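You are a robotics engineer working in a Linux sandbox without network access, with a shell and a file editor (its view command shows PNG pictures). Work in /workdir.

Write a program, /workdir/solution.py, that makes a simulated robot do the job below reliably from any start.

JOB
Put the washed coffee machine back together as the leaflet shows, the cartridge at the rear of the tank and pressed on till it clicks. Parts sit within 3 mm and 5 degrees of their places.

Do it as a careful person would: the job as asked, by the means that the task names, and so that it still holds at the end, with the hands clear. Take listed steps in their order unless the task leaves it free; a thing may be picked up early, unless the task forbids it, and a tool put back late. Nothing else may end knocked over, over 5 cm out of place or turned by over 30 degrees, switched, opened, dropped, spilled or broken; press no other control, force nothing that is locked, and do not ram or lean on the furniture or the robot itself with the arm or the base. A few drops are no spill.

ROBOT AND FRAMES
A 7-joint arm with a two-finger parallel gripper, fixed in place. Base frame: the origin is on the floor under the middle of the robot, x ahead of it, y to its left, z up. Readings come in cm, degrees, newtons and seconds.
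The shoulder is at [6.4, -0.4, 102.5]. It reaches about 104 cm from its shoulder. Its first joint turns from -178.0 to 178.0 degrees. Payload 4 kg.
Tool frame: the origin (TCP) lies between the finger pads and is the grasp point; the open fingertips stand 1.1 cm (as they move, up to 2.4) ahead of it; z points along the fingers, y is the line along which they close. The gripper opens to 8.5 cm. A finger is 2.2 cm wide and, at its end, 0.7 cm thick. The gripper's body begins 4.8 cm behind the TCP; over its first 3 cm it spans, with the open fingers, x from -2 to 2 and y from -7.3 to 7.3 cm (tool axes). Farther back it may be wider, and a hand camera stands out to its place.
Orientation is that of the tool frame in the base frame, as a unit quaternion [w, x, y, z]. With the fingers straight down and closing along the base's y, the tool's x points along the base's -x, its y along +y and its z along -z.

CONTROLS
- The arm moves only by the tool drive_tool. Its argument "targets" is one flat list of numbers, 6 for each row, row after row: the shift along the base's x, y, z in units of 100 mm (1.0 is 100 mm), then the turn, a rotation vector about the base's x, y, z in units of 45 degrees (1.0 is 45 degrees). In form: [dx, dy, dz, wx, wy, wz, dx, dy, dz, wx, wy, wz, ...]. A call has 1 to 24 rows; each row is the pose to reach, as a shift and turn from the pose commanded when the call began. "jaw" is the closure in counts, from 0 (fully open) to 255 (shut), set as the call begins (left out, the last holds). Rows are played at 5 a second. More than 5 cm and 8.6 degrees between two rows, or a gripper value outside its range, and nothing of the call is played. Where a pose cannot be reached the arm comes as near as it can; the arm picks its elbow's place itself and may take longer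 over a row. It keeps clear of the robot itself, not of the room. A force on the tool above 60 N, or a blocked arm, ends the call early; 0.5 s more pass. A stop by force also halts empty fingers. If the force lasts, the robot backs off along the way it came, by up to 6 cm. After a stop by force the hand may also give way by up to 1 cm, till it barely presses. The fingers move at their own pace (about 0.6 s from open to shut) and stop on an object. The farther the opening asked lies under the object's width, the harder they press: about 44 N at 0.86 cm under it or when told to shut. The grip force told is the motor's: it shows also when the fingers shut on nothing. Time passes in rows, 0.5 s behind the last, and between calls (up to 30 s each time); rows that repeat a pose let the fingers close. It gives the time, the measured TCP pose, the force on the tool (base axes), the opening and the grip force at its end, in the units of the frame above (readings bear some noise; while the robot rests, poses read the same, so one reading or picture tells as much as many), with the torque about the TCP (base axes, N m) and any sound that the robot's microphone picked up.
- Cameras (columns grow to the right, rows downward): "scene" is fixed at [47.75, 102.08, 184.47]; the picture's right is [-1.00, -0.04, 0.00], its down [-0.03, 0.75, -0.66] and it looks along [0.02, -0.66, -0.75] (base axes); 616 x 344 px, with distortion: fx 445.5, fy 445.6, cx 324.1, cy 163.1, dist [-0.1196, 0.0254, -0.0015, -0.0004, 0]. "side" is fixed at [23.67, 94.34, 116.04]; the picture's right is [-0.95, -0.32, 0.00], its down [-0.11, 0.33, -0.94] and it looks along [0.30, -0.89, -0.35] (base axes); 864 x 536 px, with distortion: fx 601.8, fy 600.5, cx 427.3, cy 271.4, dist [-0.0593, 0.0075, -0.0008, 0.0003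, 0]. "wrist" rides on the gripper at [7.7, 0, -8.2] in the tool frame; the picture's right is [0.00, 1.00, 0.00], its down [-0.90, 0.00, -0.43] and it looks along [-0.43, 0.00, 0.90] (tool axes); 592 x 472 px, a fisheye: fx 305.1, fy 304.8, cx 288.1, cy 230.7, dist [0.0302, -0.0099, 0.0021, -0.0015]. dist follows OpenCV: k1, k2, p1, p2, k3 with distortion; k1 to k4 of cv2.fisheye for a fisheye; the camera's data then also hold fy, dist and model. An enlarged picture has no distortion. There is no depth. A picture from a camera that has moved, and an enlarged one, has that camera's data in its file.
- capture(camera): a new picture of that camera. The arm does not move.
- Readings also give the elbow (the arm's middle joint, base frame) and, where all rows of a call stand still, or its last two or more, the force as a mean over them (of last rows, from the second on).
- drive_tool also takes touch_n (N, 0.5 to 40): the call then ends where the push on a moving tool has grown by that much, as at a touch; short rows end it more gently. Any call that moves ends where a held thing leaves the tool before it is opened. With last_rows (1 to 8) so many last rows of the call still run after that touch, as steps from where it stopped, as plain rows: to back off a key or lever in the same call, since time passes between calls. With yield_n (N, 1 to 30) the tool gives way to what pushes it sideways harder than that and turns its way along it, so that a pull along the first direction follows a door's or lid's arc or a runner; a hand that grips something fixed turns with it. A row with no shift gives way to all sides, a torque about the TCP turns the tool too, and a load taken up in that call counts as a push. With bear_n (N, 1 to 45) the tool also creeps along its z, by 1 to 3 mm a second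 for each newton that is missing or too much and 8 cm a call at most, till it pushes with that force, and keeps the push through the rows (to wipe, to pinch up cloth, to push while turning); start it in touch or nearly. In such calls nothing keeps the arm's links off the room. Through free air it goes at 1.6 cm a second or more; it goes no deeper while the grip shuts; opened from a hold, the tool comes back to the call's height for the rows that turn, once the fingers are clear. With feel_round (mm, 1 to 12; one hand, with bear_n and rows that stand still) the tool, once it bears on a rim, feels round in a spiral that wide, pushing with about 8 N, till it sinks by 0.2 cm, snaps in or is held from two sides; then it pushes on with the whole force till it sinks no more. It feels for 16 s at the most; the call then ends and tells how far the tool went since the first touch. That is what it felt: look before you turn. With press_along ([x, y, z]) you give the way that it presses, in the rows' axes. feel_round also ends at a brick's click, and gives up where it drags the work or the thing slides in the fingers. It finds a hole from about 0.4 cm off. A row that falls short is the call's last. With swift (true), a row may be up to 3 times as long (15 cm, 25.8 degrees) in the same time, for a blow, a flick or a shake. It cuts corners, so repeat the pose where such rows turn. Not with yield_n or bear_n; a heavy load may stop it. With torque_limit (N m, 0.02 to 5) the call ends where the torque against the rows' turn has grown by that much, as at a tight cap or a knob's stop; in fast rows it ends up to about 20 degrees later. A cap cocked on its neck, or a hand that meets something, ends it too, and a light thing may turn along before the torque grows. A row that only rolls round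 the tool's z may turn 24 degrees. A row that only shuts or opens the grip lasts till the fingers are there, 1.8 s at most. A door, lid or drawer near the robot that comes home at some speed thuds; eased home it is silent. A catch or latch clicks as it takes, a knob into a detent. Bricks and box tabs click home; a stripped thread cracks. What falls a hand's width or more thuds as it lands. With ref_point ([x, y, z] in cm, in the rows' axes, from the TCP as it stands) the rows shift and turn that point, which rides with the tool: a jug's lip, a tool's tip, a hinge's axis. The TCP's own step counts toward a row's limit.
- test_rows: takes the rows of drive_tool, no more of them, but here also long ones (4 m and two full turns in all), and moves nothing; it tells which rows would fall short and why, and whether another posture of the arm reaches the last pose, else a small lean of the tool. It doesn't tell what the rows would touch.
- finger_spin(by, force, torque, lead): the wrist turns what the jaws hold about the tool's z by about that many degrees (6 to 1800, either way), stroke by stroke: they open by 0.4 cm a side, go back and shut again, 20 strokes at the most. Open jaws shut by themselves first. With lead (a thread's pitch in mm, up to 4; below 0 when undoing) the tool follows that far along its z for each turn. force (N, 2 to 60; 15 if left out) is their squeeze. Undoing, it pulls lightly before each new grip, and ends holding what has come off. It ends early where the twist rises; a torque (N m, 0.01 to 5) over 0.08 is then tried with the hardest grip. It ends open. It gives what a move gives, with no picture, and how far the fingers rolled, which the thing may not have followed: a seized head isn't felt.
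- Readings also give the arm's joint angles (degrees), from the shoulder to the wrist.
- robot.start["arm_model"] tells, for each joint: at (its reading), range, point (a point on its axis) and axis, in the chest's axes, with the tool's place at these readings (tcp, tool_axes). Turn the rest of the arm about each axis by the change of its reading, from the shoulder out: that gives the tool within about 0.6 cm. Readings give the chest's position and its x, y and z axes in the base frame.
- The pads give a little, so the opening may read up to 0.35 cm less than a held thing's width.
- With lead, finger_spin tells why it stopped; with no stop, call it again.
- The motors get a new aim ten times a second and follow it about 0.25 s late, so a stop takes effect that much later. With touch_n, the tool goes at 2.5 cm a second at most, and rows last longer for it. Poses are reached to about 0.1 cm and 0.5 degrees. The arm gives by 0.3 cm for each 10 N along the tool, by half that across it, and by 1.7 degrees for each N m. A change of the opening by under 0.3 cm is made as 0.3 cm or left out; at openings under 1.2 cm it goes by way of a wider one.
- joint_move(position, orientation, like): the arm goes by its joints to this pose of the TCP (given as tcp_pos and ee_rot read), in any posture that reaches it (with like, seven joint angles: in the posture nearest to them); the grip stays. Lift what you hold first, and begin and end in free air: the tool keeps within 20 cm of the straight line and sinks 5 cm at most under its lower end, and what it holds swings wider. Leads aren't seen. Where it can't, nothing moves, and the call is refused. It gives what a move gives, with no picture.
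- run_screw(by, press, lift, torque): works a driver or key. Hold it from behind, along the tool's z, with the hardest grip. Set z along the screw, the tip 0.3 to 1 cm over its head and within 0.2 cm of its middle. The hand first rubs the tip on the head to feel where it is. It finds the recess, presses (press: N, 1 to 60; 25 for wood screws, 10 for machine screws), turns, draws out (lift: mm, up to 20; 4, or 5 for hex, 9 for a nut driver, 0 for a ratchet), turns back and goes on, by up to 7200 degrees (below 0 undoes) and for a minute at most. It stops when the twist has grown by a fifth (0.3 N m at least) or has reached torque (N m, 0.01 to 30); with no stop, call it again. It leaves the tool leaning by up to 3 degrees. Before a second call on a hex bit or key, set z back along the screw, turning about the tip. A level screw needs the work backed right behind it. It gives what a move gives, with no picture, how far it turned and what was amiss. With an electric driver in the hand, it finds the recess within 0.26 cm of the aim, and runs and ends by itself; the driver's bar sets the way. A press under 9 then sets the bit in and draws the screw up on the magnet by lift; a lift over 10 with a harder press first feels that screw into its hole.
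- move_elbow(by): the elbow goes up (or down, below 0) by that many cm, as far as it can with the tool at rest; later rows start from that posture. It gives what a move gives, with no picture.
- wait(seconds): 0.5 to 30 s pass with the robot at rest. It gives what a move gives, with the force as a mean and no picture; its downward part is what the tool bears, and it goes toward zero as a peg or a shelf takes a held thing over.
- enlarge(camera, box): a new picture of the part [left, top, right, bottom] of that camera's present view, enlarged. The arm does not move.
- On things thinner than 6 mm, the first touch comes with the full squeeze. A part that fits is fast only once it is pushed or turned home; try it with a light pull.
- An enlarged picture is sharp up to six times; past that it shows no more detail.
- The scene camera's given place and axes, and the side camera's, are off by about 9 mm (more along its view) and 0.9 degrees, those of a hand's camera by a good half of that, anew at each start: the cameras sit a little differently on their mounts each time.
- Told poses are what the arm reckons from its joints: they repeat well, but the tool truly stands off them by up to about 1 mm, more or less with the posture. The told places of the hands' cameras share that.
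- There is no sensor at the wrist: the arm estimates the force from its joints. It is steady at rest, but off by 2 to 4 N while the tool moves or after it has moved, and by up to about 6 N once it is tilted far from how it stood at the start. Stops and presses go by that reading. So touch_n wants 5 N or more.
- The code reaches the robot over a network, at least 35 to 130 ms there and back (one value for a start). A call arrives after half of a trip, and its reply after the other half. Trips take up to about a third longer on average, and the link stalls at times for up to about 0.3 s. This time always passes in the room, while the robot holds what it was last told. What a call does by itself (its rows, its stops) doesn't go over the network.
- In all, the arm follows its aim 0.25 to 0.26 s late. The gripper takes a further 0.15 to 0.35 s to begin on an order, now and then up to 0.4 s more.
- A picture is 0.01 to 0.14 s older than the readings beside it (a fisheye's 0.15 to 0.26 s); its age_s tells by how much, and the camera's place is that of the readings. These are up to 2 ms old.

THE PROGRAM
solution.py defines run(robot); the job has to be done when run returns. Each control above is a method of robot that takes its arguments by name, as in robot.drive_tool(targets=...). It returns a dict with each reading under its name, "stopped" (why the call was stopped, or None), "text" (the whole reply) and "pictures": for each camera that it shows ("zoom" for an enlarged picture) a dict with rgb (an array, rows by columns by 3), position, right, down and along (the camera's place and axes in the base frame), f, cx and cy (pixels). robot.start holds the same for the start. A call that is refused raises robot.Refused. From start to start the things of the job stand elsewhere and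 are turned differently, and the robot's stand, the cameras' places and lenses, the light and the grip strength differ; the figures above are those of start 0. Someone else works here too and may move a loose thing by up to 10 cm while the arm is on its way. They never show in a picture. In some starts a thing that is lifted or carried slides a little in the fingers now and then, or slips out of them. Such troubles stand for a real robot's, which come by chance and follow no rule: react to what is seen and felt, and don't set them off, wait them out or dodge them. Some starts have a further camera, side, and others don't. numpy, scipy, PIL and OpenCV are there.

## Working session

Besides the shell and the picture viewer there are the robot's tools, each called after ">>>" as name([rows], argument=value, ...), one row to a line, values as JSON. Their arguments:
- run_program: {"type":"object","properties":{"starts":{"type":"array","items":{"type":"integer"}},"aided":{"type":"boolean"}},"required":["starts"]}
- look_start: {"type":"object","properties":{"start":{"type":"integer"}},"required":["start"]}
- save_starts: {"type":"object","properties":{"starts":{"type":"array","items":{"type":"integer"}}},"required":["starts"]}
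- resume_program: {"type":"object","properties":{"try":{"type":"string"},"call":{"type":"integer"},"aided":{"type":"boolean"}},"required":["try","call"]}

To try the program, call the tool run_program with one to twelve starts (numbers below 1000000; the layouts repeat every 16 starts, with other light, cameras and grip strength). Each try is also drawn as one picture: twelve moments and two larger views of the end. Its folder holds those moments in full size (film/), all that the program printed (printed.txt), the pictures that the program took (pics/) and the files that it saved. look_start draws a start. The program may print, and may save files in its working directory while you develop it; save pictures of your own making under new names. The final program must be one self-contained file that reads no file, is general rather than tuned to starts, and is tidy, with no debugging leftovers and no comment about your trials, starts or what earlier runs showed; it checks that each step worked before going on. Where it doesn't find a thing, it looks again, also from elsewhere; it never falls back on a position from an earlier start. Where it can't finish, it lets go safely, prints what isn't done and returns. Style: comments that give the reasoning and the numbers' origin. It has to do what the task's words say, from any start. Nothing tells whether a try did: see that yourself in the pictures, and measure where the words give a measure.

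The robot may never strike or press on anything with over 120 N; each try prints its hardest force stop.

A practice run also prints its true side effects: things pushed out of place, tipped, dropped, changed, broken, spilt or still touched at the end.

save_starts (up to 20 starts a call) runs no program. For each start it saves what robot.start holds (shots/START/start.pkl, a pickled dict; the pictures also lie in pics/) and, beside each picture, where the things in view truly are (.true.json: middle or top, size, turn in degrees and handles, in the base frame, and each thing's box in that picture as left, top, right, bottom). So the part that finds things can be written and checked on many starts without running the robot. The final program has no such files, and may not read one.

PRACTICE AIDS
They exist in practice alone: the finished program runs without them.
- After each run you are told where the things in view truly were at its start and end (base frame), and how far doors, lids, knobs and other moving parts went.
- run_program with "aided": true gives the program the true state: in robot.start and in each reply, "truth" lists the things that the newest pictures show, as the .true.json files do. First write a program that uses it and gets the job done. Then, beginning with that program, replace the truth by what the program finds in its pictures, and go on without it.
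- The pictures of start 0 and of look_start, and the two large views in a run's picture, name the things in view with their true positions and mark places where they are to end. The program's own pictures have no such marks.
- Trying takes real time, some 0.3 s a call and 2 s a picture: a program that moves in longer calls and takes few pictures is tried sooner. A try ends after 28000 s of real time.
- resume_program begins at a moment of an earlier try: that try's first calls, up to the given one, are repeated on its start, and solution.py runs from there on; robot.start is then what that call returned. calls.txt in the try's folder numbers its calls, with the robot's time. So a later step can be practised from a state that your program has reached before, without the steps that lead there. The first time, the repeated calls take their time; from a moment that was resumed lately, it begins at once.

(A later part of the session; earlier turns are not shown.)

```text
truly, at the start (base frame, cm): coffee machine middle [79.1, 17.0, 82.5], turned -1.0 degrees; water tank middle [65.7, 32.5, 79.0], turned -149.0 degrees; riser pipe middle [50.7, 38.3, 80.2], turned -95.0 degrees; tank lid middle [71.3, 50.3, 75.2], turned -40.0 degrees; coffee jug middle [70.8, -20.9, 78.0], turned -67.0 degrees; jug lid middle [74.4, -40.6, 75.1], turned -56.0 degrees; mixing tube middle [50.1, 31.3, 78.6], turned -95.0 degrees; basket bracket middle [65.5, -0.7, 75.4], turned 20.0 degrees; filter basket middle [43.8, -12.1, 77.0], turned 35.0 degrees; mesh filter middle [57.5, -15.0, 76.3], turned -103.0 degrees; basket lid middle [52.7, -38.3, 75.8], turned 56.0 degrees; outlet arm middle [53.5, 8.3, 75.2], turned -98.0 degrees; coffee scoop middle [40.4, 20.0, 74.9], turned -49.0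 degrees; filter cartridge middle [56.1, 51.5, 75.3], turned 101.0 degrees
truly, at the end (base frame, cm): coffee machine middle [79.1, 17.0, 82.5], turned -1.0 degrees; water tank middle [70.7, 17.2, 90.0], turned -1.0 degrees; riser pipe middle [58.3, 29.9, 79.8], turned -129.0 degrees; tank lid middle [71.3, 50.3, 75.2], turned -40.0 degrees; coffee jug middle [70.8, -20.9, 78.0], turned -67.0 degrees; jug lid middle [74.4, -40.6, 75.1], turned -56.0 degrees; mixing tube middle [50.1, 31.3, 78.6], turned -95.0 degrees; basket bracket middle [65.5, -0.7, 75.4], turned 20.0 degrees; filter basket middle [43.8, -12.1, 77.0], turned 35.0 degrees; mesh filter middle [57.5, -15.0, 76.3], turned -103.0 degrees; basket lid middle [52.7, -38.3, 75.8], turned 56.0 degrees; outlet arm middle [53.5, 8.3, 75.2], turned -98.0 degrees; coffee scoop middle [40.4, 20.0, 74.9], turned -49.0 degrees; filter cartridge middle [70.7, 20.5, 89.8], turned -176.0 degrees; drying block middle [50.1, 31.3, 75.6], turned -95.0 degrees
truly, parts that move: microwave start button slides from 0 (shut) to 2 (open) mm: -0 at the start, -0 to -0 on the way, -0 at the end
[53] HEARD 53 thud tank
[56] DROP tank h 11 went 1 z 5.0 tilt 0 
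[56] Trying again: the tank has slipped out of the fingers.
[126] HEARD 126 thud, thud cartridge
[129] DROP cartridge h 21 went 14 z 1.3 tilt 90 
[129] Trying again: the cartridge has slipped out of the fingers.
[168] Trying again: there is no free way for the arm.
[234] HEARD 234 thud pipe
[237] DROP pipe h 17 went 0 z 5.8 tilt 0 
[237] Trying again: the pipe has slipped out of the fingers.
[247] Trying again: no grip gets the pipe to its place.
[247] Trying again: no grip gets the pipe to its place.
[247] Trying again: no grip gets the pipe to its place.
[247] Trying again: no grip gets the pipe to its place.
[247] Trying again: no grip gets the pipe to its place.
[247] Trying again: no grip gets the pipe to its place.
[247] Trying again: no grip gets the pipe to its place.
[247] Trying again: no grip gets the pipe to its place.
[247] Stopping: trying again is of no use.
[248] Not done: pipe, tank lid, jug, jug lid, tube, bracket, basket, mesh, basket lid, scoop, outlet arm.
[250] OFF: pipe [-12.52  12.54 -11.4 ] yaw 0 tilt 0; tank lid [  0.12  33.16 -20.47] yaw -39 tilt 0; jug [-14.47 -38.04  -2.63] yaw -66 tilt 0; jug lid [ -8.69 -57.67  -9.9 ] yaw 0 tilt 0; tube [-34.25  13.79  -4.2 ] yaw 0 tilt 0; bracket [-15.88 -17.93 -13.99] yaw 21 tilt 0; basket [-39.79 -29.71 -13.27] yaw 0 tilt 0; mesh [-26.04 -32.37 -13.73] yaw 0 tilt 0; basket lid [-30.43 -55.75 -18.73] yaw 0 tilt 0; scoop [-36.55   7.52  -6.4 ] yaw -48 tilt 90; outlet arm [-23.69  -9.15 -21.9 ] yaw -97 tilt 0
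[250] calls 250 time 560.3 cpu 442

start 1008: the program ran to its end; ended at 485 s after 243 calls; force stops 0; side effects: none; picture: runs/021_start1008/film.png
truly, at the start (base frame, cm): coffee machine middle [64.1, 0.5, 82.5], turned -98.0 degrees; water tank middle [76.9, 21.0, 79.0], turned -115.0 degrees; riser pipe middle [48.5, 34.5, 80.2], turned -90.0 degrees; tank lid middle [66.4, 38.0, 75.2], turned -22.0 degrees; coffee jug middle [72.1, -21.5, 78.0], turned -87.0 degrees; jug lid middle [70.2, -44.0, 75.1], turned -160.0 degrees; mixing tube middle [48.5, 27.5, 78.6], turned -90.0 degrees; basket bracket middle [44.3, -12.1, 75.4], turned 141.0 degrees; filter basket middle [46.5, -34.7, 77.0], turned 117.0 degrees; mesh filter middle [60.3, -22.6, 76.3], turned 79.0 degrees; basket lid middle [59.0, -33.5, 75.8], turned -90.0 degrees; outlet arm middle [48.2, 7.6, 75.2], turned 88.0 degrees; coffee scoop middle [53.7, 46.4, 74.9], turned -43.0 degrees; filter cartridge middle [57.3, 23.6, 75.3], turned 75.0 degrees; drying block middle [48.5, 27.5, 75.6], turned -90.0 degrees
truly, at the end (base frame, cm): coffee machine middle [64.1, 0.5, 82.5], turned -98.0 degrees; water tank middle [65.2, 9.0, 90.0], turned -98.0 degrees; riser pipe middle [60.5, 16.3, 79.8], turned -94.0 degrees; tank lid middle [66.5, 38.4, 75.2], turned -21.0 degrees; coffee jug middle [72.1, -21.5, 78.0], turned -87.0 degrees; jug lid middle [70.2, -44.0, 75.1], turned -160.0 degrees; mixing tube middle [48.5, 27.5, 78.6], turned -90.0 degrees; basket bracket middle [44.3, -12.1, 75.4], turned 141.0 degrees; filter basket middle [46.5, -34.7, 77.0], turned 117.0 degrees; mesh filter middle [60.3, -22.6, 76.3], turned 79.0 degrees; basket lid middle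 [59.0, -33.5, 75.8], turned -90.0 degrees; outlet arm middle [48.2, 7.6, 75.2], turned 88.0 degrees; coffee scoop middle [53.7, 46.4, 74.9], turned -43.0 degrees; filter cartridge middle [68.4, 8.6, 89.8], turned -155.0 degrees
truly, parts that move: microwave start button slides from 0 (shut) to 2 (open) mm: -0 at the start, -0 to -0 on the way, -0 at the end
[51] HEARD 51 thud tank
[54] DROP tank h 15 went 1 z 5.0 tilt 0 
[54] Trying again: the tank has slipped out of the fingers.
[100] HEARD 100 thud cartridge
[103] DROP cartridge h 15 went 23 z 1.3 tilt 90 
[103] Trying again: the cartridge has slipped out of the fingers.
[191] HEARD 191 thud pipe
[194] DROP pipe h 24 went 0 z 5.8 tilt 0 
[194] Trying again: the pipe has slipped out of the fingers.
[240] Trying again: no grip gets the pipe to its place.
[240] Trying again: no grip gets the pipe to its place.
[240] Trying again: no grip gets the pipe to its place.
[240] Trying again: no grip gets the pipe to its place.
[240] Trying again: no grip gets the pipe to its place.
[240] Trying again: no grip gets the pipe to its place.
[240] Trying again: no grip gets the pipe to its place.
[240] Trying again: no grip gets the pipe to its place.
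[240] Stopping: trying again is of no use.
[241] Not done: pipe, tank lid, jug, jug lid, tube, bracket, basket, mesh, basket lid, scoop, outlet arm.
[243] OFF: pipe [ -6.65  -5.76 -11.4 ] yaw 0 tilt 0; tank lid [-29.37  -2.9  -20.47] yaw 77 tilt 0; jug [13.84 10.98 -2.63] yaw 11 tilt 0; jug lid [38.22 12.23 -9.9 ] yaw 0 tilt 0; tube [-29.57 -19.21  -4.2 ] yaw 0 tilt 0; bracket [ 12.64 -17.85 -13.99] yaw -121 tilt 0; basket [ 32.31 -12.53 -13.27] yaw 0 tilt 0; mesh [ 18.4   -0.55 -13.73] yaw 0 tilt 0; basket lid [ 29.38  -0.32 -18.73] yaw 0 tilt 0; scoop [-41.81 -11.49  -6.4 ] yaw 55 tilt 90; outlet arm [ -3.07 -16.73 -21.9 ] yaw -174 tilt 0
[243] calls 243 time 485.2 cpu 189

start 1010: the program ran to its end; ended at 1337 s after 781 calls; force stops 0; side effects: none; picture: runs/021_start1010/film.png
truly, at the start (base frame, cm): coffee machine middle [55.3, 1.0, 82.5], turned -75.0 degrees; water tank middle [75.4, 14.0, 79.0], turned -128.0 degrees; riser pipe middle [46.8, 35.6, 80.2], turned -102.0 degrees; tank lid middle [70.0, 25.4, 75.2], turned -94.0 degrees; coffee jug middle [60.9, -26.1, 78.0], turned -105.0 degrees; jug lid middle [63.7, -40.4, 75.1], turned -98.0 degrees; mixing tube middle [45.4, 28.8, 78.6], turned -102.0 degrees; basket bracket middle [38.0, -12.1, 75.4], turned -90.0 degrees; filter basket middle [35.9, -26.7, 77.0], turned 63.0 degrees; mesh filter middle [48.2, -21.9, 76.3], turned -85.0 degrees; basket lid middle [45.7, -44.0, 75.8], turned 172.0 degrees; outlet arm middle [37.3, 4.9, 75.2], turned 130.0 degrees; coffee scoop middle [33.7, 38.7, 74.9], turned 60.0 degrees; filter cartridge middle [52.8, 51.3, 75.3], turned -121.0 degrees; leaflet middle [82.5, -21.3, 87.3], turned -87.0 degrees
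truly, at the end (base frame, cm): coffee machine middle [55.3, 1.0, 82.5], turned -75.0 degrees; water tank middle [53.2, 9.1, 90.0], turned -75.0 degrees; riser pipe middle [53.1, 9.1, 91.2], turned -66.0 degrees; tank lid middle [53.2, 9.1, 95.6], turned -75.0 degrees; coffee jug middle [57.0, -5.7, 80.6], turned -76.0 degrees; jug lid middle [56.5, -3.9, 85.0], turned -60.0 degrees; mixing tube middle [56.4, -3.9, 82.8], turned 81.0 degrees; basket bracket middle [55.9, -1.5, 89.3], turned -75.0 degrees; filter basket middle [56.5, -3.8, 90.2], turned 122.0 degrees; mesh filter middle [56.5, -3.8, 90.0], turned -24.0 degrees; basket lid middle [56.4, -3.9, 94.5], turned 153.0 degrees; outlet arm middle [54.7, 2.6, 97.0], turned -76.0 degrees; coffee scoop middle [49.6, 1.7, 81.3], turned -77.0 degrees; filter cartridge middle [56.3, 10.0, 89.7], turned -149.0 degrees; drying block middle [45.7, 27.9, 75.6], turned -102.0 degrees
truly, parts that move: microwave start button slides from 0 (shut) to 2 (open) mm: -0 at the start, -0 to -0 on the way, -0 at the end
[96] HEARD 96 thud tank
[96] Trying again: the tank has slipped out of the fingers.
[146] DROP cartridge h 6 went 8 z 1.3 tilt 90 
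[146] Trying again: the cartridge has slipped out of the fingers.
[257] HEARD 257 thud tank lid
[260] DROP tank lid h 17 went 3 z 1.2 tilt 0 
[260] Trying again: the tank lid has slipped out of the fingers.
[305] HEARD 305 thud jug
[308] DROP jug h 15 went 8 z 4.0 tilt 0 
[308] Trying again: the jug has slipped out of the fingers.
[321] Trying again: the fingers met something 0.4 cm short of the jug.
[399] DROP jug lid h 13 went 0 z 11.0 tilt 0 
[399] Trying again: the jug lid has slipped out of the fingers.
[422] DROP tube h 11 went 10 z 0.8 tilt 86 
[422] Trying again: the tube has slipped out of the fingers.
[499] DROP basket h 20 went 1 z 16.2 tilt 1 
[499] Trying again: the basket has slipped out of the fingers.
[520] HEARD 520 thud mesh
[523] DROP mesh h 23 went 9 z 2.3 tilt 0 
[523] Trying again: the mesh has slipped out of the fingers.
[567] HEARD 567 thud basket lid
[567] Trying again: the basket lid has slipped out of the fingers.
[587] HEARD 587 thud basket lid
[590] DROP basket lid h 22 went 18 z 1.9 tilt 0 
[590] Trying again: the basket lid has slipped out of the fingers.
[665] HEARD 665 thud scoop
[668] DROP scoop h 26 went 9 z 0.7 tilt 86 
[668] Trying again: the scoop has slipped out of the fingers.
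[702] Trying again: the scoop has been moved.
[779] The coffee machine is together again.
[781] OFF: 
[781] calls 781 time 1334.9 cpu 131

start 1011: the program ran to its end; ended at 706 s after 388 calls; force stops 0; side effects: none; picture: runs/021_start1011/film.png
truly, at the start (base frame, cm): coffee machine middle [69.2, 29.6, 82.5], turned -41.0 degrees; water tank middle [58.2, 47.9, 79.0], turned -60.0 degrees; riser pipe middle [29.5, 34.4, 80.2], turned -49.0 degrees; tank lid middle [47.3, 55.0, 75.2], turned -109.0 degrees; coffee jug middle [86.3, 11.6, 78.0], turned -52.0 degrees; jug lid middle [98.2, 5.9, 75.1], turned 136.0 degrees; mixing tube middle [34.2, 29.2, 78.6], turned -49.0 degrees; basket bracket middle [60.1, 4.7, 75.4], turned -45.0 degrees; filter basket middle [71.7, -7.2, 77.0], turned -40.0 degrees; mesh filter middle [67.1, 11.3, 76.3], turned -46.0 degrees; basket lid middle [88.8, -10.7, 75.8], turned -68.0 degrees; outlet arm middle [52.6, 21.8, 75.2], turned -41.0 degrees; coffee scoop middle [47.2, 11.9, 74.9], turned -31.0 degrees; filter cartridge middle [46.2, 39.3, 75.3], turned 59.0 degrees; drying block middle [34.2, 29.2, 75.6], turned -49.0 degrees
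truly, at the end (base frame, cm): coffee machine middle [69.3, 29.5, 82.5], turned -41.0 degrees; water tank middle [62.9, 35.1, 90.0], turned -41.0 degrees; riser pipe middle [62.9, 35.0, 91.2], turned 68.0 degrees; tank lid middle [62.8, 35.0, 95.6], turned 139.0 degrees; coffee jug middle [74.7, 25.0, 80.6], turned -40.0 degrees; jug lid middle [98.2, 5.9, 75.1], turned 136.0 degrees; mixing tube middle [34.2, 29.2, 78.6], turned -49.0 degrees; basket bracket middle [60.1, 4.7, 75.4], turned -45.0 degrees; filter basket middle [71.7, -7.2, 77.0], turned -40.0 degrees; mesh filter middle [67.1, 11.3, 76.3], turned -46.0 degrees; basket lid middle [88.8, -10.7, 75.8], turned -68.0 degrees; outlet arm middle [52.6, 21.8, 75.2], turned -41.0 degrees; coffee scoop middle [47.2, 11.9, 74.9], turned -31.0 degrees; filter cartridge middle [65.0, 37.5, 89.8], turned -159.0 degrees
truly, parts that move: microwave start button slides from 0 (shut) to 2 (open) mm: -0 at the start, -0 to -0 on the way, -0 at the end
[55] HEARD 55 thud tank
[58] DROP tank h 16 went 2 z 5.0 tilt 0 
[58] Trying again: the tank has slipped out of the fingers.
[132] HEARD 132 thud cartridge
[135] DROP cartridge h 27 went 7 z 1.3 tilt 90 
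[135] Trying again: the cartridge has slipped out of the fingers.
[223] HEARD 223 thud, thud pipe
[226] DROP pipe h 13 went 7 z 0.6 tilt 90 
[226] Trying again: the pipe has slipped out of the fingers.
[284] HEARD 284 thud tank lid
[287] DROP tank lid h 24 went 8 z 1.2 tilt 0 
[287] Trying again: the tank lid has slipped out of the fingers.
[338] DROP jug h 7 went 0 z 6.6 tilt 0 
[338] Trying again: the jug has slipped out of the fingers.
[385] Stopping: the jug is nowhere to be seen.
[386] Not done: jug, jug lid, tube, bracket, basket, mesh, basket lid, scoop, outlet arm.
[388] OFF: pipe [ 0.06 -0.05  0.  ] yaw 0 tilt 180; jug [ 0.19  0.15 -0.03] yaw 1 tilt 0; jug lid [32.29  1.15 -9.9 ] yaw 0 tilt 0; tube [-31.29 -23.25  -4.2 ] yaw 0 tilt 0; bracket [  6.73 -24.75 -13.99] yaw -4 tilt 0; basket [ 20.89 -26.12 -13.27] yaw 0 tilt 0; mesh [  5.28 -15.18 -13.73] yaw 0 tilt 0; basket lid [ 36.09 -17.55 -18.73] yaw 0 tilt 0; scoop [ -2.93 -22.58  -6.4 ] yaw 10 tilt 90; outlet arm [ -5.8  -16.77 -21.9 ] yaw 0 tilt 0
[388] calls 388 time 705.7 cpu 99

start 1014: the program ran to its end; ended at 272 s after 144 calls; force stops 0; side effects: none; picture: runs/021_start1014/film.png
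truly, at the start (base frame, cm): coffee machine middle [67.3, 10.4, 82.5], turned 92.0 degrees; water tank middle [83.9, 12.7, 79.0], turned -13.0 degrees; riser pipe middle [49.9, 41.8, 80.2], turned -96.0 degrees; tank lid middle [86.4, 30.0, 75.2], turned -83.0 degrees; coffee jug middle [75.8, -11.3, 78.0], turned -78.0 degrees; jug lid middle [67.5, -42.5, 75.1], turned -105.0 degrees; mixing tube middle [49.2, 34.8, 78.6], turned -96.0 degrees; basket bracket middle [54.0, -11.6, 75.4], turned -92.0 degrees; filter basket middle [49.6, -31.3, 77.0], turned 144.0 degrees; mesh filter middle [64.2, -9.7, 76.3], turned 85.0 degrees; basket lid middle [67.5, -25.7, 75.8], turned 170.0 degrees; outlet arm middle [51.5, 10.5, 75.2], turned -134.0 degrees; coffee scoop middle [54.0, 20.8, 74.9], turned -62.0 degrees; filter cartridge middle [64.6, 35.7, 75.3], turned 75.0 degrees
truly, at the end (base frame, cm): coffee machine middle [67.3, 10.4, 82.5], turned 92.0 degrees; water tank middle [93.4, 15.1, 76.9], turned -138.0 degrees; riser pipe middle [49.9, 41.8, 80.2], turned -96.0 degrees; tank lid middle [86.4, 30.0, 75.2], turned -83.0 degrees; coffee jug middle [75.8, -11.3, 78.0], turned -78.0 degrees; jug lid middle [67.5, -42.5, 75.1], turned -105.0 degrees; mixing tube middle [49.2, 34.8, 78.6], turned -96.0 degrees; basket bracket middle [54.0, -11.6, 75.4], turned -92.0 degrees; filter basket middle [49.6, -31.3, 77.0], turned 144.0 degrees; mesh filter middle [64.2, -9.7, 76.3], turned 85.0 degrees; basket lid middle [67.5, -25.7, 75.8], turned 170.0 degrees; outlet arm middle [51.5, 10.5, 75.2], turned -134.0 degrees; coffee scoop middle [54.0, 20.8, 74.9], turned -62.0 degrees; filter cartridge middle [64.6, 35.7, 75.3], turned 75.0 degrees
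truly, parts that move: microwave start button slides from 0 (shut) to 2 (open) mm: -0 at the start, -0 to -0 on the way, -0 at the end
[54] HEARD 54 thud tank
[57] DROP tank h 14 went 17 z 2.9 tilt 90 
[57] Trying again: the tank has slipped out of the fingers.
[71] Trying again: the ends of the tank can't be told apart.
[81] Trying again: the ends of the tank can't be told apart.
[91] Trying again: the ends of the tank can't be told apart.
[101] Trying again: the ends of the tank can't be told apart.
[111] Trying again: the ends of the tank can't be told apart.
[121] Trying again: the ends of the tank can't be told apart.
[131] Trying again: the ends of the tank can't be told apart.
[141] Trying again: the ends of the tank can't be told apart.
[141] Stopping: trying again is of no use.
[142] Not done: tank, cartridge, pipe, tank lid, jug, jug lid, tube, bracket, basket, mesh, basket lid, scoop, outlet arm.
[144] OFF: tank [ 12.29 -26.25 -13.1 ] yaw 130 tilt 90; cartridge [ 33.88  -1.38 -14.4 ] yaw 0 tilt 90; pipe [ 40.49  16.29 -11.  ] yaw 0 tilt 0; tank lid [ 27.42 -19.77 -20.47] yaw 5 tilt 0; jug [-28.82  -7.74  -2.63] yaw -170 tilt 0; jug lid [-57.87   1.65  -9.9 ] yaw 0 tilt 0; tube [20.02 17.24 -4.2 ] yaw 0 tilt 0; bracket [-24.12  14.06 -13.99] yaw 176 tilt 0; basket [-46.06  19.14 -13.27] yaw 0 tilt 0; mesh [-24.98   3.8  -13.73] yaw 0 tilt 0; basket lid [-41.08   1.06 -18.73] yaw 0 tilt 0; scoop [13.06 18.13 -6.4 ] yaw -154 tilt 90; outlet arm [  2.4   15.79 -21.9 ] yaw 134 tilt 0
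[144] calls 144 time 271.6 cpu 31
```

```bash
cd /workdir; ls; wc -l src/*.py; ls runs | tail -30
```

```text
base.py
build.py
dev
dump.py
dv
dvd
explore1.py
explore2.py
explore3.py
explore4.py
explore5.py
lg
mont.py
pics
runs
shots
solution.py
src
start0
tmp
   240 src/a_geometry.py
   234 src/b_parts.py
   413 src/c_vision.py
   212 src/d_arm.py
   171 src/e_scene.py
   207 src/f_plan.py
   358 src/g_look.py
   387 src/h_job.py
  2222 total
015_start7
015_start9
016_start0
016_start1
016_start13
016_start2
016_start3
016_start4
016_start7
016_start9
017_start10
017_start11
017_start12
017_start14
017_start15
017_start5
017_start6
017_start8
021_start1000
021_start1001
021_start1002
021_start1003
021_start1004
021_start1005
021_start1006
021_start1007
021_start1008
021_start1010
021_start1011
021_start1014
```

```bash
cd /workdir; cat src/h_job.py
```

```text
from g_look import *


# ----------------------------------------------------------------------------------------
# The job.
# ----------------------------------------------------------------------------------------
# The force reading is off by up to 4 N in motion, so a touch counts from this much (N) on.
TOUCH = 7.0
# Steps of a quarter centimetre (cm a row): the arm runs on by one and a quarter after a touch, 10 N.
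CREEP = 0.25
# A part waits this far (cm) over the rim of its seat while the camera lines it up.
HOVER = 1.2
# The job allows 0.3 cm and 5 degrees; this leaves room for the camera's error.
WITHIN = (0.21, 3.7)


class Job(Lookout):
    def __init__(self, robot):
        super().__init__(robot)
        self.surveyed = self.reviewed = self.clicked = False
        # For each part in the machine that has been checked: whether it sits well.
        self.checked = {}
        # How often each part has missed its seat, and how often it has been set right there.
        self.misses, self.mends = dict.fromkeys(ORDER, 0), dict.fromkeys(ORDER, 0)

    # ------------------------------------------------------------------ seats
    def in_machine(self, name):
        return self.scene.bases.get(name) == 'machine'

    def seat(self, name):
        """Where a part is to go: its place in the machine, moved as its carrier stands off its own."""
        poses, part = self.scene.poses, PARTS[name]
        pose = poses['machine'] @ part.seat
        if not self.in_machine(part.carrier):
            return pose
        carrier = PARTS[part.carrier]
        entry = apply(part.seat, part.rim * Z)
        origin = apply(poses[part.carrier] @ inv(carrier.seat), entry) if carrier.turns else apply(
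            poses[part.carrier], (0, 0, entry[2] - carrier.seat[2, 3]))
        towards = poses[part.carrier if carrier.turns else 'machine'][:3, 0]
        if name == 'outlet arm':
            towards = apply(poses['basket lid'], 3.7 * Z) - origin
        return shift(*origin[:2], pose[2, 3]) @ turn(Z, heading(towards))

    def target(self, name):
        """Where a part is to end: if it has the room, half way from its carrier's middle to its own
        place in the machine, so that the two parts' errors don't add up."""
        return line(self.seat(name), self.scene.poses['machine'] @ PARTS[name].seat, 3)[int(PARTS[name].loose)]

    def station_pose(self, name, station):
        if station.base == 'block':
            return self.scene.poses['block'] @ inv(station.planner.block) @ station.pose
        return self.seat(name) if station.base else station.pose

    def settle(self, name, views):
        """Measures where a seated part stands, within the play that its seat leaves it."""
        part = PARTS[name]
        seat = self.scene.poses['machine'] @ self.holders[name]['machine']
        far, lean, spin = part.play
        guess = refine(views, Guess([(part.model, seat)], [far, far, 0, lean, lean, spin * bool(part.turns)], seat),
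                       self.others(name), 0.3)
        moved = inv(seat) @ guess.pose
        if guess.support > SURE and np.all(np.abs(np.r_[moved[:3, 3], rotvec(moved)]) < 2 * guess.give + 0.1):
            self.scene.poses[name] = guess.pose
            return guess.support
        return 0

    # ------------------------------------------------------------------ the part in the hand
    def refit_held(self, view):
        """Corrects how the part sits in the hand. The pads centre it between them; it can only
        slide along them and swing about the line along which they close. The camera sees a slide
        towards itself poorly, so the part is taken to have stayed unless it clearly hasn't."""
        (model, pose), pads = self.in_hand()[0], self.arm.pose @ shift(0, 0, fingertip(self.arm.opening) - 0.6)
        others = self.scene.bodies()
        best = Guess([(model, pose)], [0.03, 0.03, 0.03, 0.3, 0.5, 0.4], pads)
        fit([view], [best], others, 0.1)
        for drop, swing in itertools.product((0, 0.6), (0, -8, 8, -18, 18)):
            start = shift(0, 0, -drop) @ pads @ turn(Y, swing) @ inv(pads) @ pose
            guess = Guess([(model, start)], [0.2, 0.04, 0.2, 1, 3, 1.5], pads)
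            fit([view], [guess], others, 0.35)
            if guess.support > best.support + 0.04:
                best = guess
            if best.support > 0.65:
                break
        if best.support > 0.35:
            self.grip = inv(best.pose) @ self.arm.pose
        return best.support

    # ------------------------------------------------------------------ taking
    def grasp(self, name):
        """Shuts the fingers on a part; returns the station that it is at."""
        arm, scene, model = self.arm, self.scene, PARTS[name].model
        station, pose, tool, width, grip = Planner(arm, scene, name).next_step(self.seat(name))
        aim = inv(scene.poses[name]) @ tool
        try:
            self.travel(tool @ shift(0, 0, -station.approach), opened(width, station.gap), [name, 'machine'])
        except Trouble:
            scene.failed.append(tool)
            raise
        # It is looked at twice more on the way in, as it may be moved at any time.
        for back in (2.5, 0):
            middle = apply(scene.poses[name], model.middle)
            if self.refit(name, [self.view(middle, model.reach + 1.5)], 0.5) > 1.0:
                raise Trouble(f'the {name} has been moved')
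            goal = scene.poses[name] @ aim
            beside = goal @ shift(0, 0, (inv(goal) @ arm.pose)[2, 3])
            rows = [*paced(line(arm.pose, beside, 2), 0.4), *paced(line(beside, goal @ shift(0, 0, -back), 2), 0.45)]
            arm.play(rows + rows[-1:], touch_n=TOUCH)
            short = -(inv(goal) @ arm.pose)[2, 3] - back
            if short > 0.3:
                arm.glide(goal @ shift(0, 0, -station.approach))
                raise self.bump(tool, f'the fingers met something {short:.1f} cm short of the {name}')
        arm.open_to(max(width - 1.2, 0))
        if not -0.45 < arm.opening - width < 0.35 or arm.opening < 0.08:
            felt = arm.opening
            self.let_go(width, station)
            self.lose(name)
            scene.failed.append(tool)
            raise Trouble(f'the fingers shut to {felt:.1f} cm on the {name}, not to {width:.1f}')
        # The pads centre the part between them, but along them it stays where it was seen.
        miss = inv(goal) @ arm.pose
        self.grip, self.width = grip @ shift(miss[:3, 3] * [1, 0, 1]) @ turn(Y, rotvec(miss)[1]), arm.opening
        return station

    def take(self, name):
        arm, scene, model = self.arm, self.scene, PARTS[name].model
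        if PARTS[name].mark and name not in self.ends_told and name not in scene.bases:
            self.tell_ends(name)
        station = self.grasp(name)
        if station.base == 'block':
            self.holders[name]['block'] = inv(scene.poses['block']) @ scene.poses[name]
        scene.remove(name)
        self.held, start = name, arm.pose
        # The heaviest part weighs a few newtons; a pull far over that means that it is caught.
        arm.glide(shift(0, 0, station.depth + HOVER) @ start, 1.0, **({'touch_n': 20} if station.base else {}))
        self.feel_held()
        if arm.stopped:
            arm.glide(start, 0.5, touch_n=BUMP)
            self.lost[name] = apply(self.in_hand()[0][1], model.middle)
            self.let_go(self.width, station)
            raise self.bump(start, f'the {name} is caught')
        self.refit_held(self.view(apply(self.in_hand()[0][1], model.middle), model.reach + 1))

    def let_go(self, width, station):
        """Opens the fingers and draws them back along their length."""
        self.arm.open_to(opened(width, station.gap) + 0.1)
        self.held = None
        self.arm.glide(self.arm.pose @ shift(0, 0, -station.approach), 1.0)

    # ------------------------------------------------------------------ putting
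    def put(self, name, to_seat):
        """Brings the held part to its seat, or to the next place on its way there."""
        arm, scene, width = self.arm, self.scene, self.width
        station, pose, tool, _, _ = Planner(arm, scene, name, (self.grip, width)).next_step(self.seat(name), to_seat)
        fall = (pose - station.pose)[2, 3]
        likeness, roll = inv(station.pose) @ shift(0, 0, -fall) @ pose, inv(pose @ self.grip) @ tool

        def tool_at(height):
            return shift(0, 0, height) @ self.station_pose(name, station) @ likeness @ self.grip @ roll

        hover = station.depth + HOVER
        if station.base:
            self.holders[name][station.base] = inv(scene.poses[station.base]) @ station.pose @ likeness
        try:
            self.travel(tool_at(hover), watch=[station.base or 'machine'])
        except Trouble:
            scene.failed.append(tool)
            raise
        for _ in range(3):
            self.line_up(name, station)
            miss = inv(tool_at(hover)) @ arm.pose
            far, angle = np.linalg.norm(miss[:3, 3]), np.linalg.norm(rotvec(miss))
            if far > 2 or angle > 12:
                raise Trouble(f'the {name} is {far:.1f} cm and {angle:.0f} degrees off its line')
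            arm.glide(tool_at(hover), 0.5)
            if far < 0.3 and angle < 1.5:
                break
        clicks, pressed_on = arm.clicks, name == 'cartridge' and station.base == 'machine'
        left = self.lower(name, station, tool_at, fall)
        if left or (pressed_on and not self.press(clicks)):
            self.misses[name] += 1
            arm.glide(tool_at(hover), 1.0, touch_n=20)
            message = f'the {name} stops {left:.1f} cm short' if left else "the cartridge doesn't click"
            raise Trouble(message) if station.base else self.bump(tool, message)
        self.held, scene.poses[name] = None, self.station_pose(name, station) @ likeness
        if station.base:
            self.holders[name][station.base] = inv(scene.poses[station.base]) @ scene.poses[name]
            scene.bases[name] = station.base
        if pressed_on:
            self.straighten()
        self.let_go(width, station)
        if station.base != 'machine':
            model, pose = scene.bodies([name])[0]
            self.refit(name, [self.view(apply(pose, model.middle), model.reach + 2)])

    def line_up(self, name, station):
        """Measures the part in the hand and what it is to go into, in one picture."""
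        model, pose = self.in_hand()[0]
        entry = apply(self.station_pose(name, station), station.depth * Z)
        view = self.view((entry + apply(pose, model.middle)) / 2, max(model.reach + 2, 7))
        if self.refit_held(view) < 0.35 and station.base:
            self.misses[name] += 1
            raise Trouble(f"the {name} isn't seen where it was in the hand")
        if station.base:
            self.refit(station.base, [view], 0.35)
        if station.base == 'machine':
            for guide in (PARTS[name].carrier, {'tank lid': 'pipe', 'outlet arm': 'basket lid'}.get(name)):
                if self.in_machine(guide):
                    self.settle(guide, [view])

    def sink(self, name, station, tool_at, fall, aside):
        """Lowers the part till it touches, that far aside of its line."""
        arm, seating, lead = self.arm, station.base == 'machine', np.zeros(3)
        if name == 'tank lid' and seating:
            # The pipe may lean by half a centimetre; the lid's hole fetches it and sets it upright.
            lead[:2] = (apply(self.scene.poses['pipe'], 11.7 * Z) - self.seat(name)[:3, 3])[:2]
        near = fall + min(PARTS[name].rim / 2, 0.5)
        way = [shift(aside + lead * np.clip((height - 1.0) / 0.8, 0, 1)) @ tool_at(height)
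               for height in np.r_[np.arange((arm.pose - tool_at(0))[2, 3], near, -CREEP), near]]
        if arm.play(way, touch_n=TOUCH):
            # The last millimetres go slowly, and only as far past the seat as its height may be wrong:
            # a firm push would shake the parts under this one out of place.
            end = shift(aside) @ tool_at(fall or (-0.2 if seating else -0.5))
            end = self.target(name) @ inv(self.seat(name)) @ end if seating else end
            arm.play([*line(way[-1], end, 8), end], touch_n=TOUCH)

    def lower(self, name, station, tool_at, fall):
        """Lowers the part by feel, and seeks the way in where it stops on a rim. Returns how far
        short it stays, 0 if it is home."""
        arm, seating = self.arm, station.base == 'machine'
        # Home and stuck are told apart a good half of the way up the rim; the cartridge has its last 0.8 cm pressed.
        slack = 0.3 if fall else min(0.6 * PARTS[name].rim, 0.7) if seating else 1.0
        slack += 0.8 * (name == 'cartridge' and seating)
        for attempt in range(9 if fall > 1 else 3 if station.base else 1):
            if not attempt:
                self.sink(name, station, tool_at, fall, np.zeros(3))
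            elif fall > 1:
                # Feeling round would take the hand deeper than there is room, so spots on a spiral are tried.
                aside = 0.1 * np.sqrt(attempt) * radial(137.5 * attempt)
                arm.play([shift(0, 0, 0.6) @ arm.pose, shift(aside) @ tool_at(fall + left + 0.6)])
                self.sink(name, station, tool_at, fall, aside)
            else:
                arm.bear(9, feel_round=1 + 3 * attempt)
            self.feel_held()
            left = (arm.pose - tool_at(fall))[2, 3]
            if left < slack:
                return 0
        return left

    def press(self, clicks):
        """Presses the cartridge on, step by step up to the 45 N of the hardest push fit, till it
        clicks. Half way it feels round, as it may stand on the spigot's edge."""
        arm, top = self.arm, self.arm.pose[2, 3]
        for force in (12, 17, 22, 27, 33, 39, 45):
            # Sinking by twice the spigot's height, the hand can only be sliding down the handle.
            if arm.clicks > clicks or top - arm.pose[2, 3] > 1.7:
                break
            arm.bear(force, **({'feel_round': 4} if force == 33 else {}))
        arm.bear(5)
        self.clicked = arm.clicks > clicks
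        return self.clicked

    def straighten(self):
        """The cartridge rocks on its spigot and stays as it is left, so its top is moved over its foot."""
        for _ in range(4):
            self.settle('cartridge', [self.view(apply(self.scene.poses['cartridge'], 7.5 * Z), 3.5)])
            lean = 8.7 * self.scene.poses['cartridge'][:3, 2] * [1, 1, 0]
            if np.linalg.norm(lean) < 0.15:
                break
            self.arm.glide(shift(-lean) @ self.arm.pose, 0.3, touch_n=BUMP)
            self.scene.poses['cartridge'] = self.seat('cartridge')

    # ------------------------------------------------------------------ checking
    def measure(self, name, views):
        """Fits a part in the machine both as seated and as lying anyhow; keeps the better pose.
        Returns its support and whether it is in its place."""
        part, scene = PARTS[name], self.scene
        support = self.settle(name, views)
        free = refine(views, self.guess(name), self.others(name), 0.5)
        # With more freedom a fit always does a little better, the more so the fewer edges it has.
        if free.support > max(support + 0.05 + 8 / (free.count + 10), SEEN):
            support, scene.poses[name] = free.support, free.pose
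        far, angle = min((offset(part.model, scene.poses[name], self.target(name) @ likeness, part.turns)
                          for likeness in part.likenesses()), key=lambda off: off[1])
        # The pipe and the scoop lean in their sockets, which moves their middles by 0.2 cm.
        return support, far < WITHIN[0] + 0.2 * (name in ('pipe', 'scoop')) and angle < WITHIN[1]

    def sits(self, name):
        """Whether a part sits well: by a look from where the hand is or, in doubt, from all round."""
        model, pose = self.scene.bodies([name])[0]
        support, placed_well = self.measure(name, [self.view(apply(pose, model.middle), model.reach + 2)])
        if support < GOOD or not placed_well:
            views = self.look_round(apply(pose, model.middle + model.half * Z), 26, model.reach + 4, 3)
            self.refit('machine', views)
            support, placed_well = self.measure(name, views)
        if support < SEEN:
            self.lose(name)
            raise Trouble(f'the {name} is not in its seat')
        return placed_well and (name != 'cartridge' or self.clicked)

    def review(self):
        """Looks the machine over from three sides, for parts that have come out of place."""
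        views = self.look_round(apply(self.scene.poses['machine'], 13 * Z), 34, 17, 3)
        self.refit('machine', views)
        for name in filter(self.in_machine, ORDER):
            body = self.scene.bodies([name])[0]
            # A part that is mostly covered by now can't be judged again.
            if sum(len(view.edges(body, self.others(name))['points']) for view in views) > 150:
                support, self.checked[name] = self.measure(name, views)
                if support < SEEN:
                    self.lose(name)
        self.bumped = False

    # ------------------------------------------------------------------ the steps
    def step(self):
        """Does the next thing that is to be done; tells whether there was one."""
        if not self.surveyed:
            self.survey()
            self.surveyed = True
        self.find_lost()
        self.checked = {name: well for name, well in self.checked.items() if self.in_machine(name)}
        name = next((name for name in ORDER if name not in self.checked), None)
        if self.checked and (self.bumped or not (name or self.reviewed)):
            self.review()
            self.reviewed = not name
        elif self.held:
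            # After two misses the part is set down and taken again, for a grip that is known exactly.
            again = self.misses[self.held] % 3 == 2
            self.misses[self.held] += again
            self.put(self.held, to_seat=self.held == name and not again)
        elif name is None:
            return False
        elif not self.in_machine(name):
            self.take(name)
        elif (well := self.sits(name)) or self.mends[name] >= 2:
            self.checked[name] = well
        else:
            self.mends[name] += 1
            print(f"The {name} doesn't sit well and is set right.")
            if name == 'cartridge' and self.clicked:
                station = self.grasp(name)
                self.straighten()
                self.let_go(self.width, station)
            else:
                self.take(name)
        return True

    def work(self):
        """Takes step after step. Each part is allowed eight troubles, and thirty steps in all."""
        troubles, steps = collections.Counter(), collections.Counter()
        while True:
            stage = len(self.checked)
            steps[stage] += 1
            if steps[stage] > 30 or troubles[stage] > 8:
                raise Trouble('trying again is of no use')
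            try:
                if not self.step():
                    return
            except Missing:
                raise
            except Trouble as trouble:
                print(f'Trying again: {trouble}.')
                troubles[stage] += 1

    def stand_down(self):
        """Sets down what is in the hand and lifts the hand clear."""
        arm = self.arm
        with contextlib.suppress(Trouble):
            if self.held:
                self.put(self.held, to_seat=False)
        with contextlib.suppress(Trouble):
            if self.held:
                # With no better place to be reached, it goes on whatever is under it.
                arm.glide(shift(0, 0, self.scene.height - arm.pose[2, 3]) @ arm.pose, 2 * CREEP, touch_n=TOUCH)
                arm.open_to(opened(self.width))
            arm.play(paced(arm.rise(arm.pose, 12)), touch_n=BUMP)


def run(robot):
    job = Job(robot)
    try:
        job.work()
    except Trouble as trouble:
        print(f'Stopping: {trouble}.')
        job.stand_down()
    open_steps = [name for name in ORDER if not job.checked.get(name)]
    print(f'Not done: {", ".join(open_steps)}.' if open_steps else 'The coffee machine is together again.')
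```

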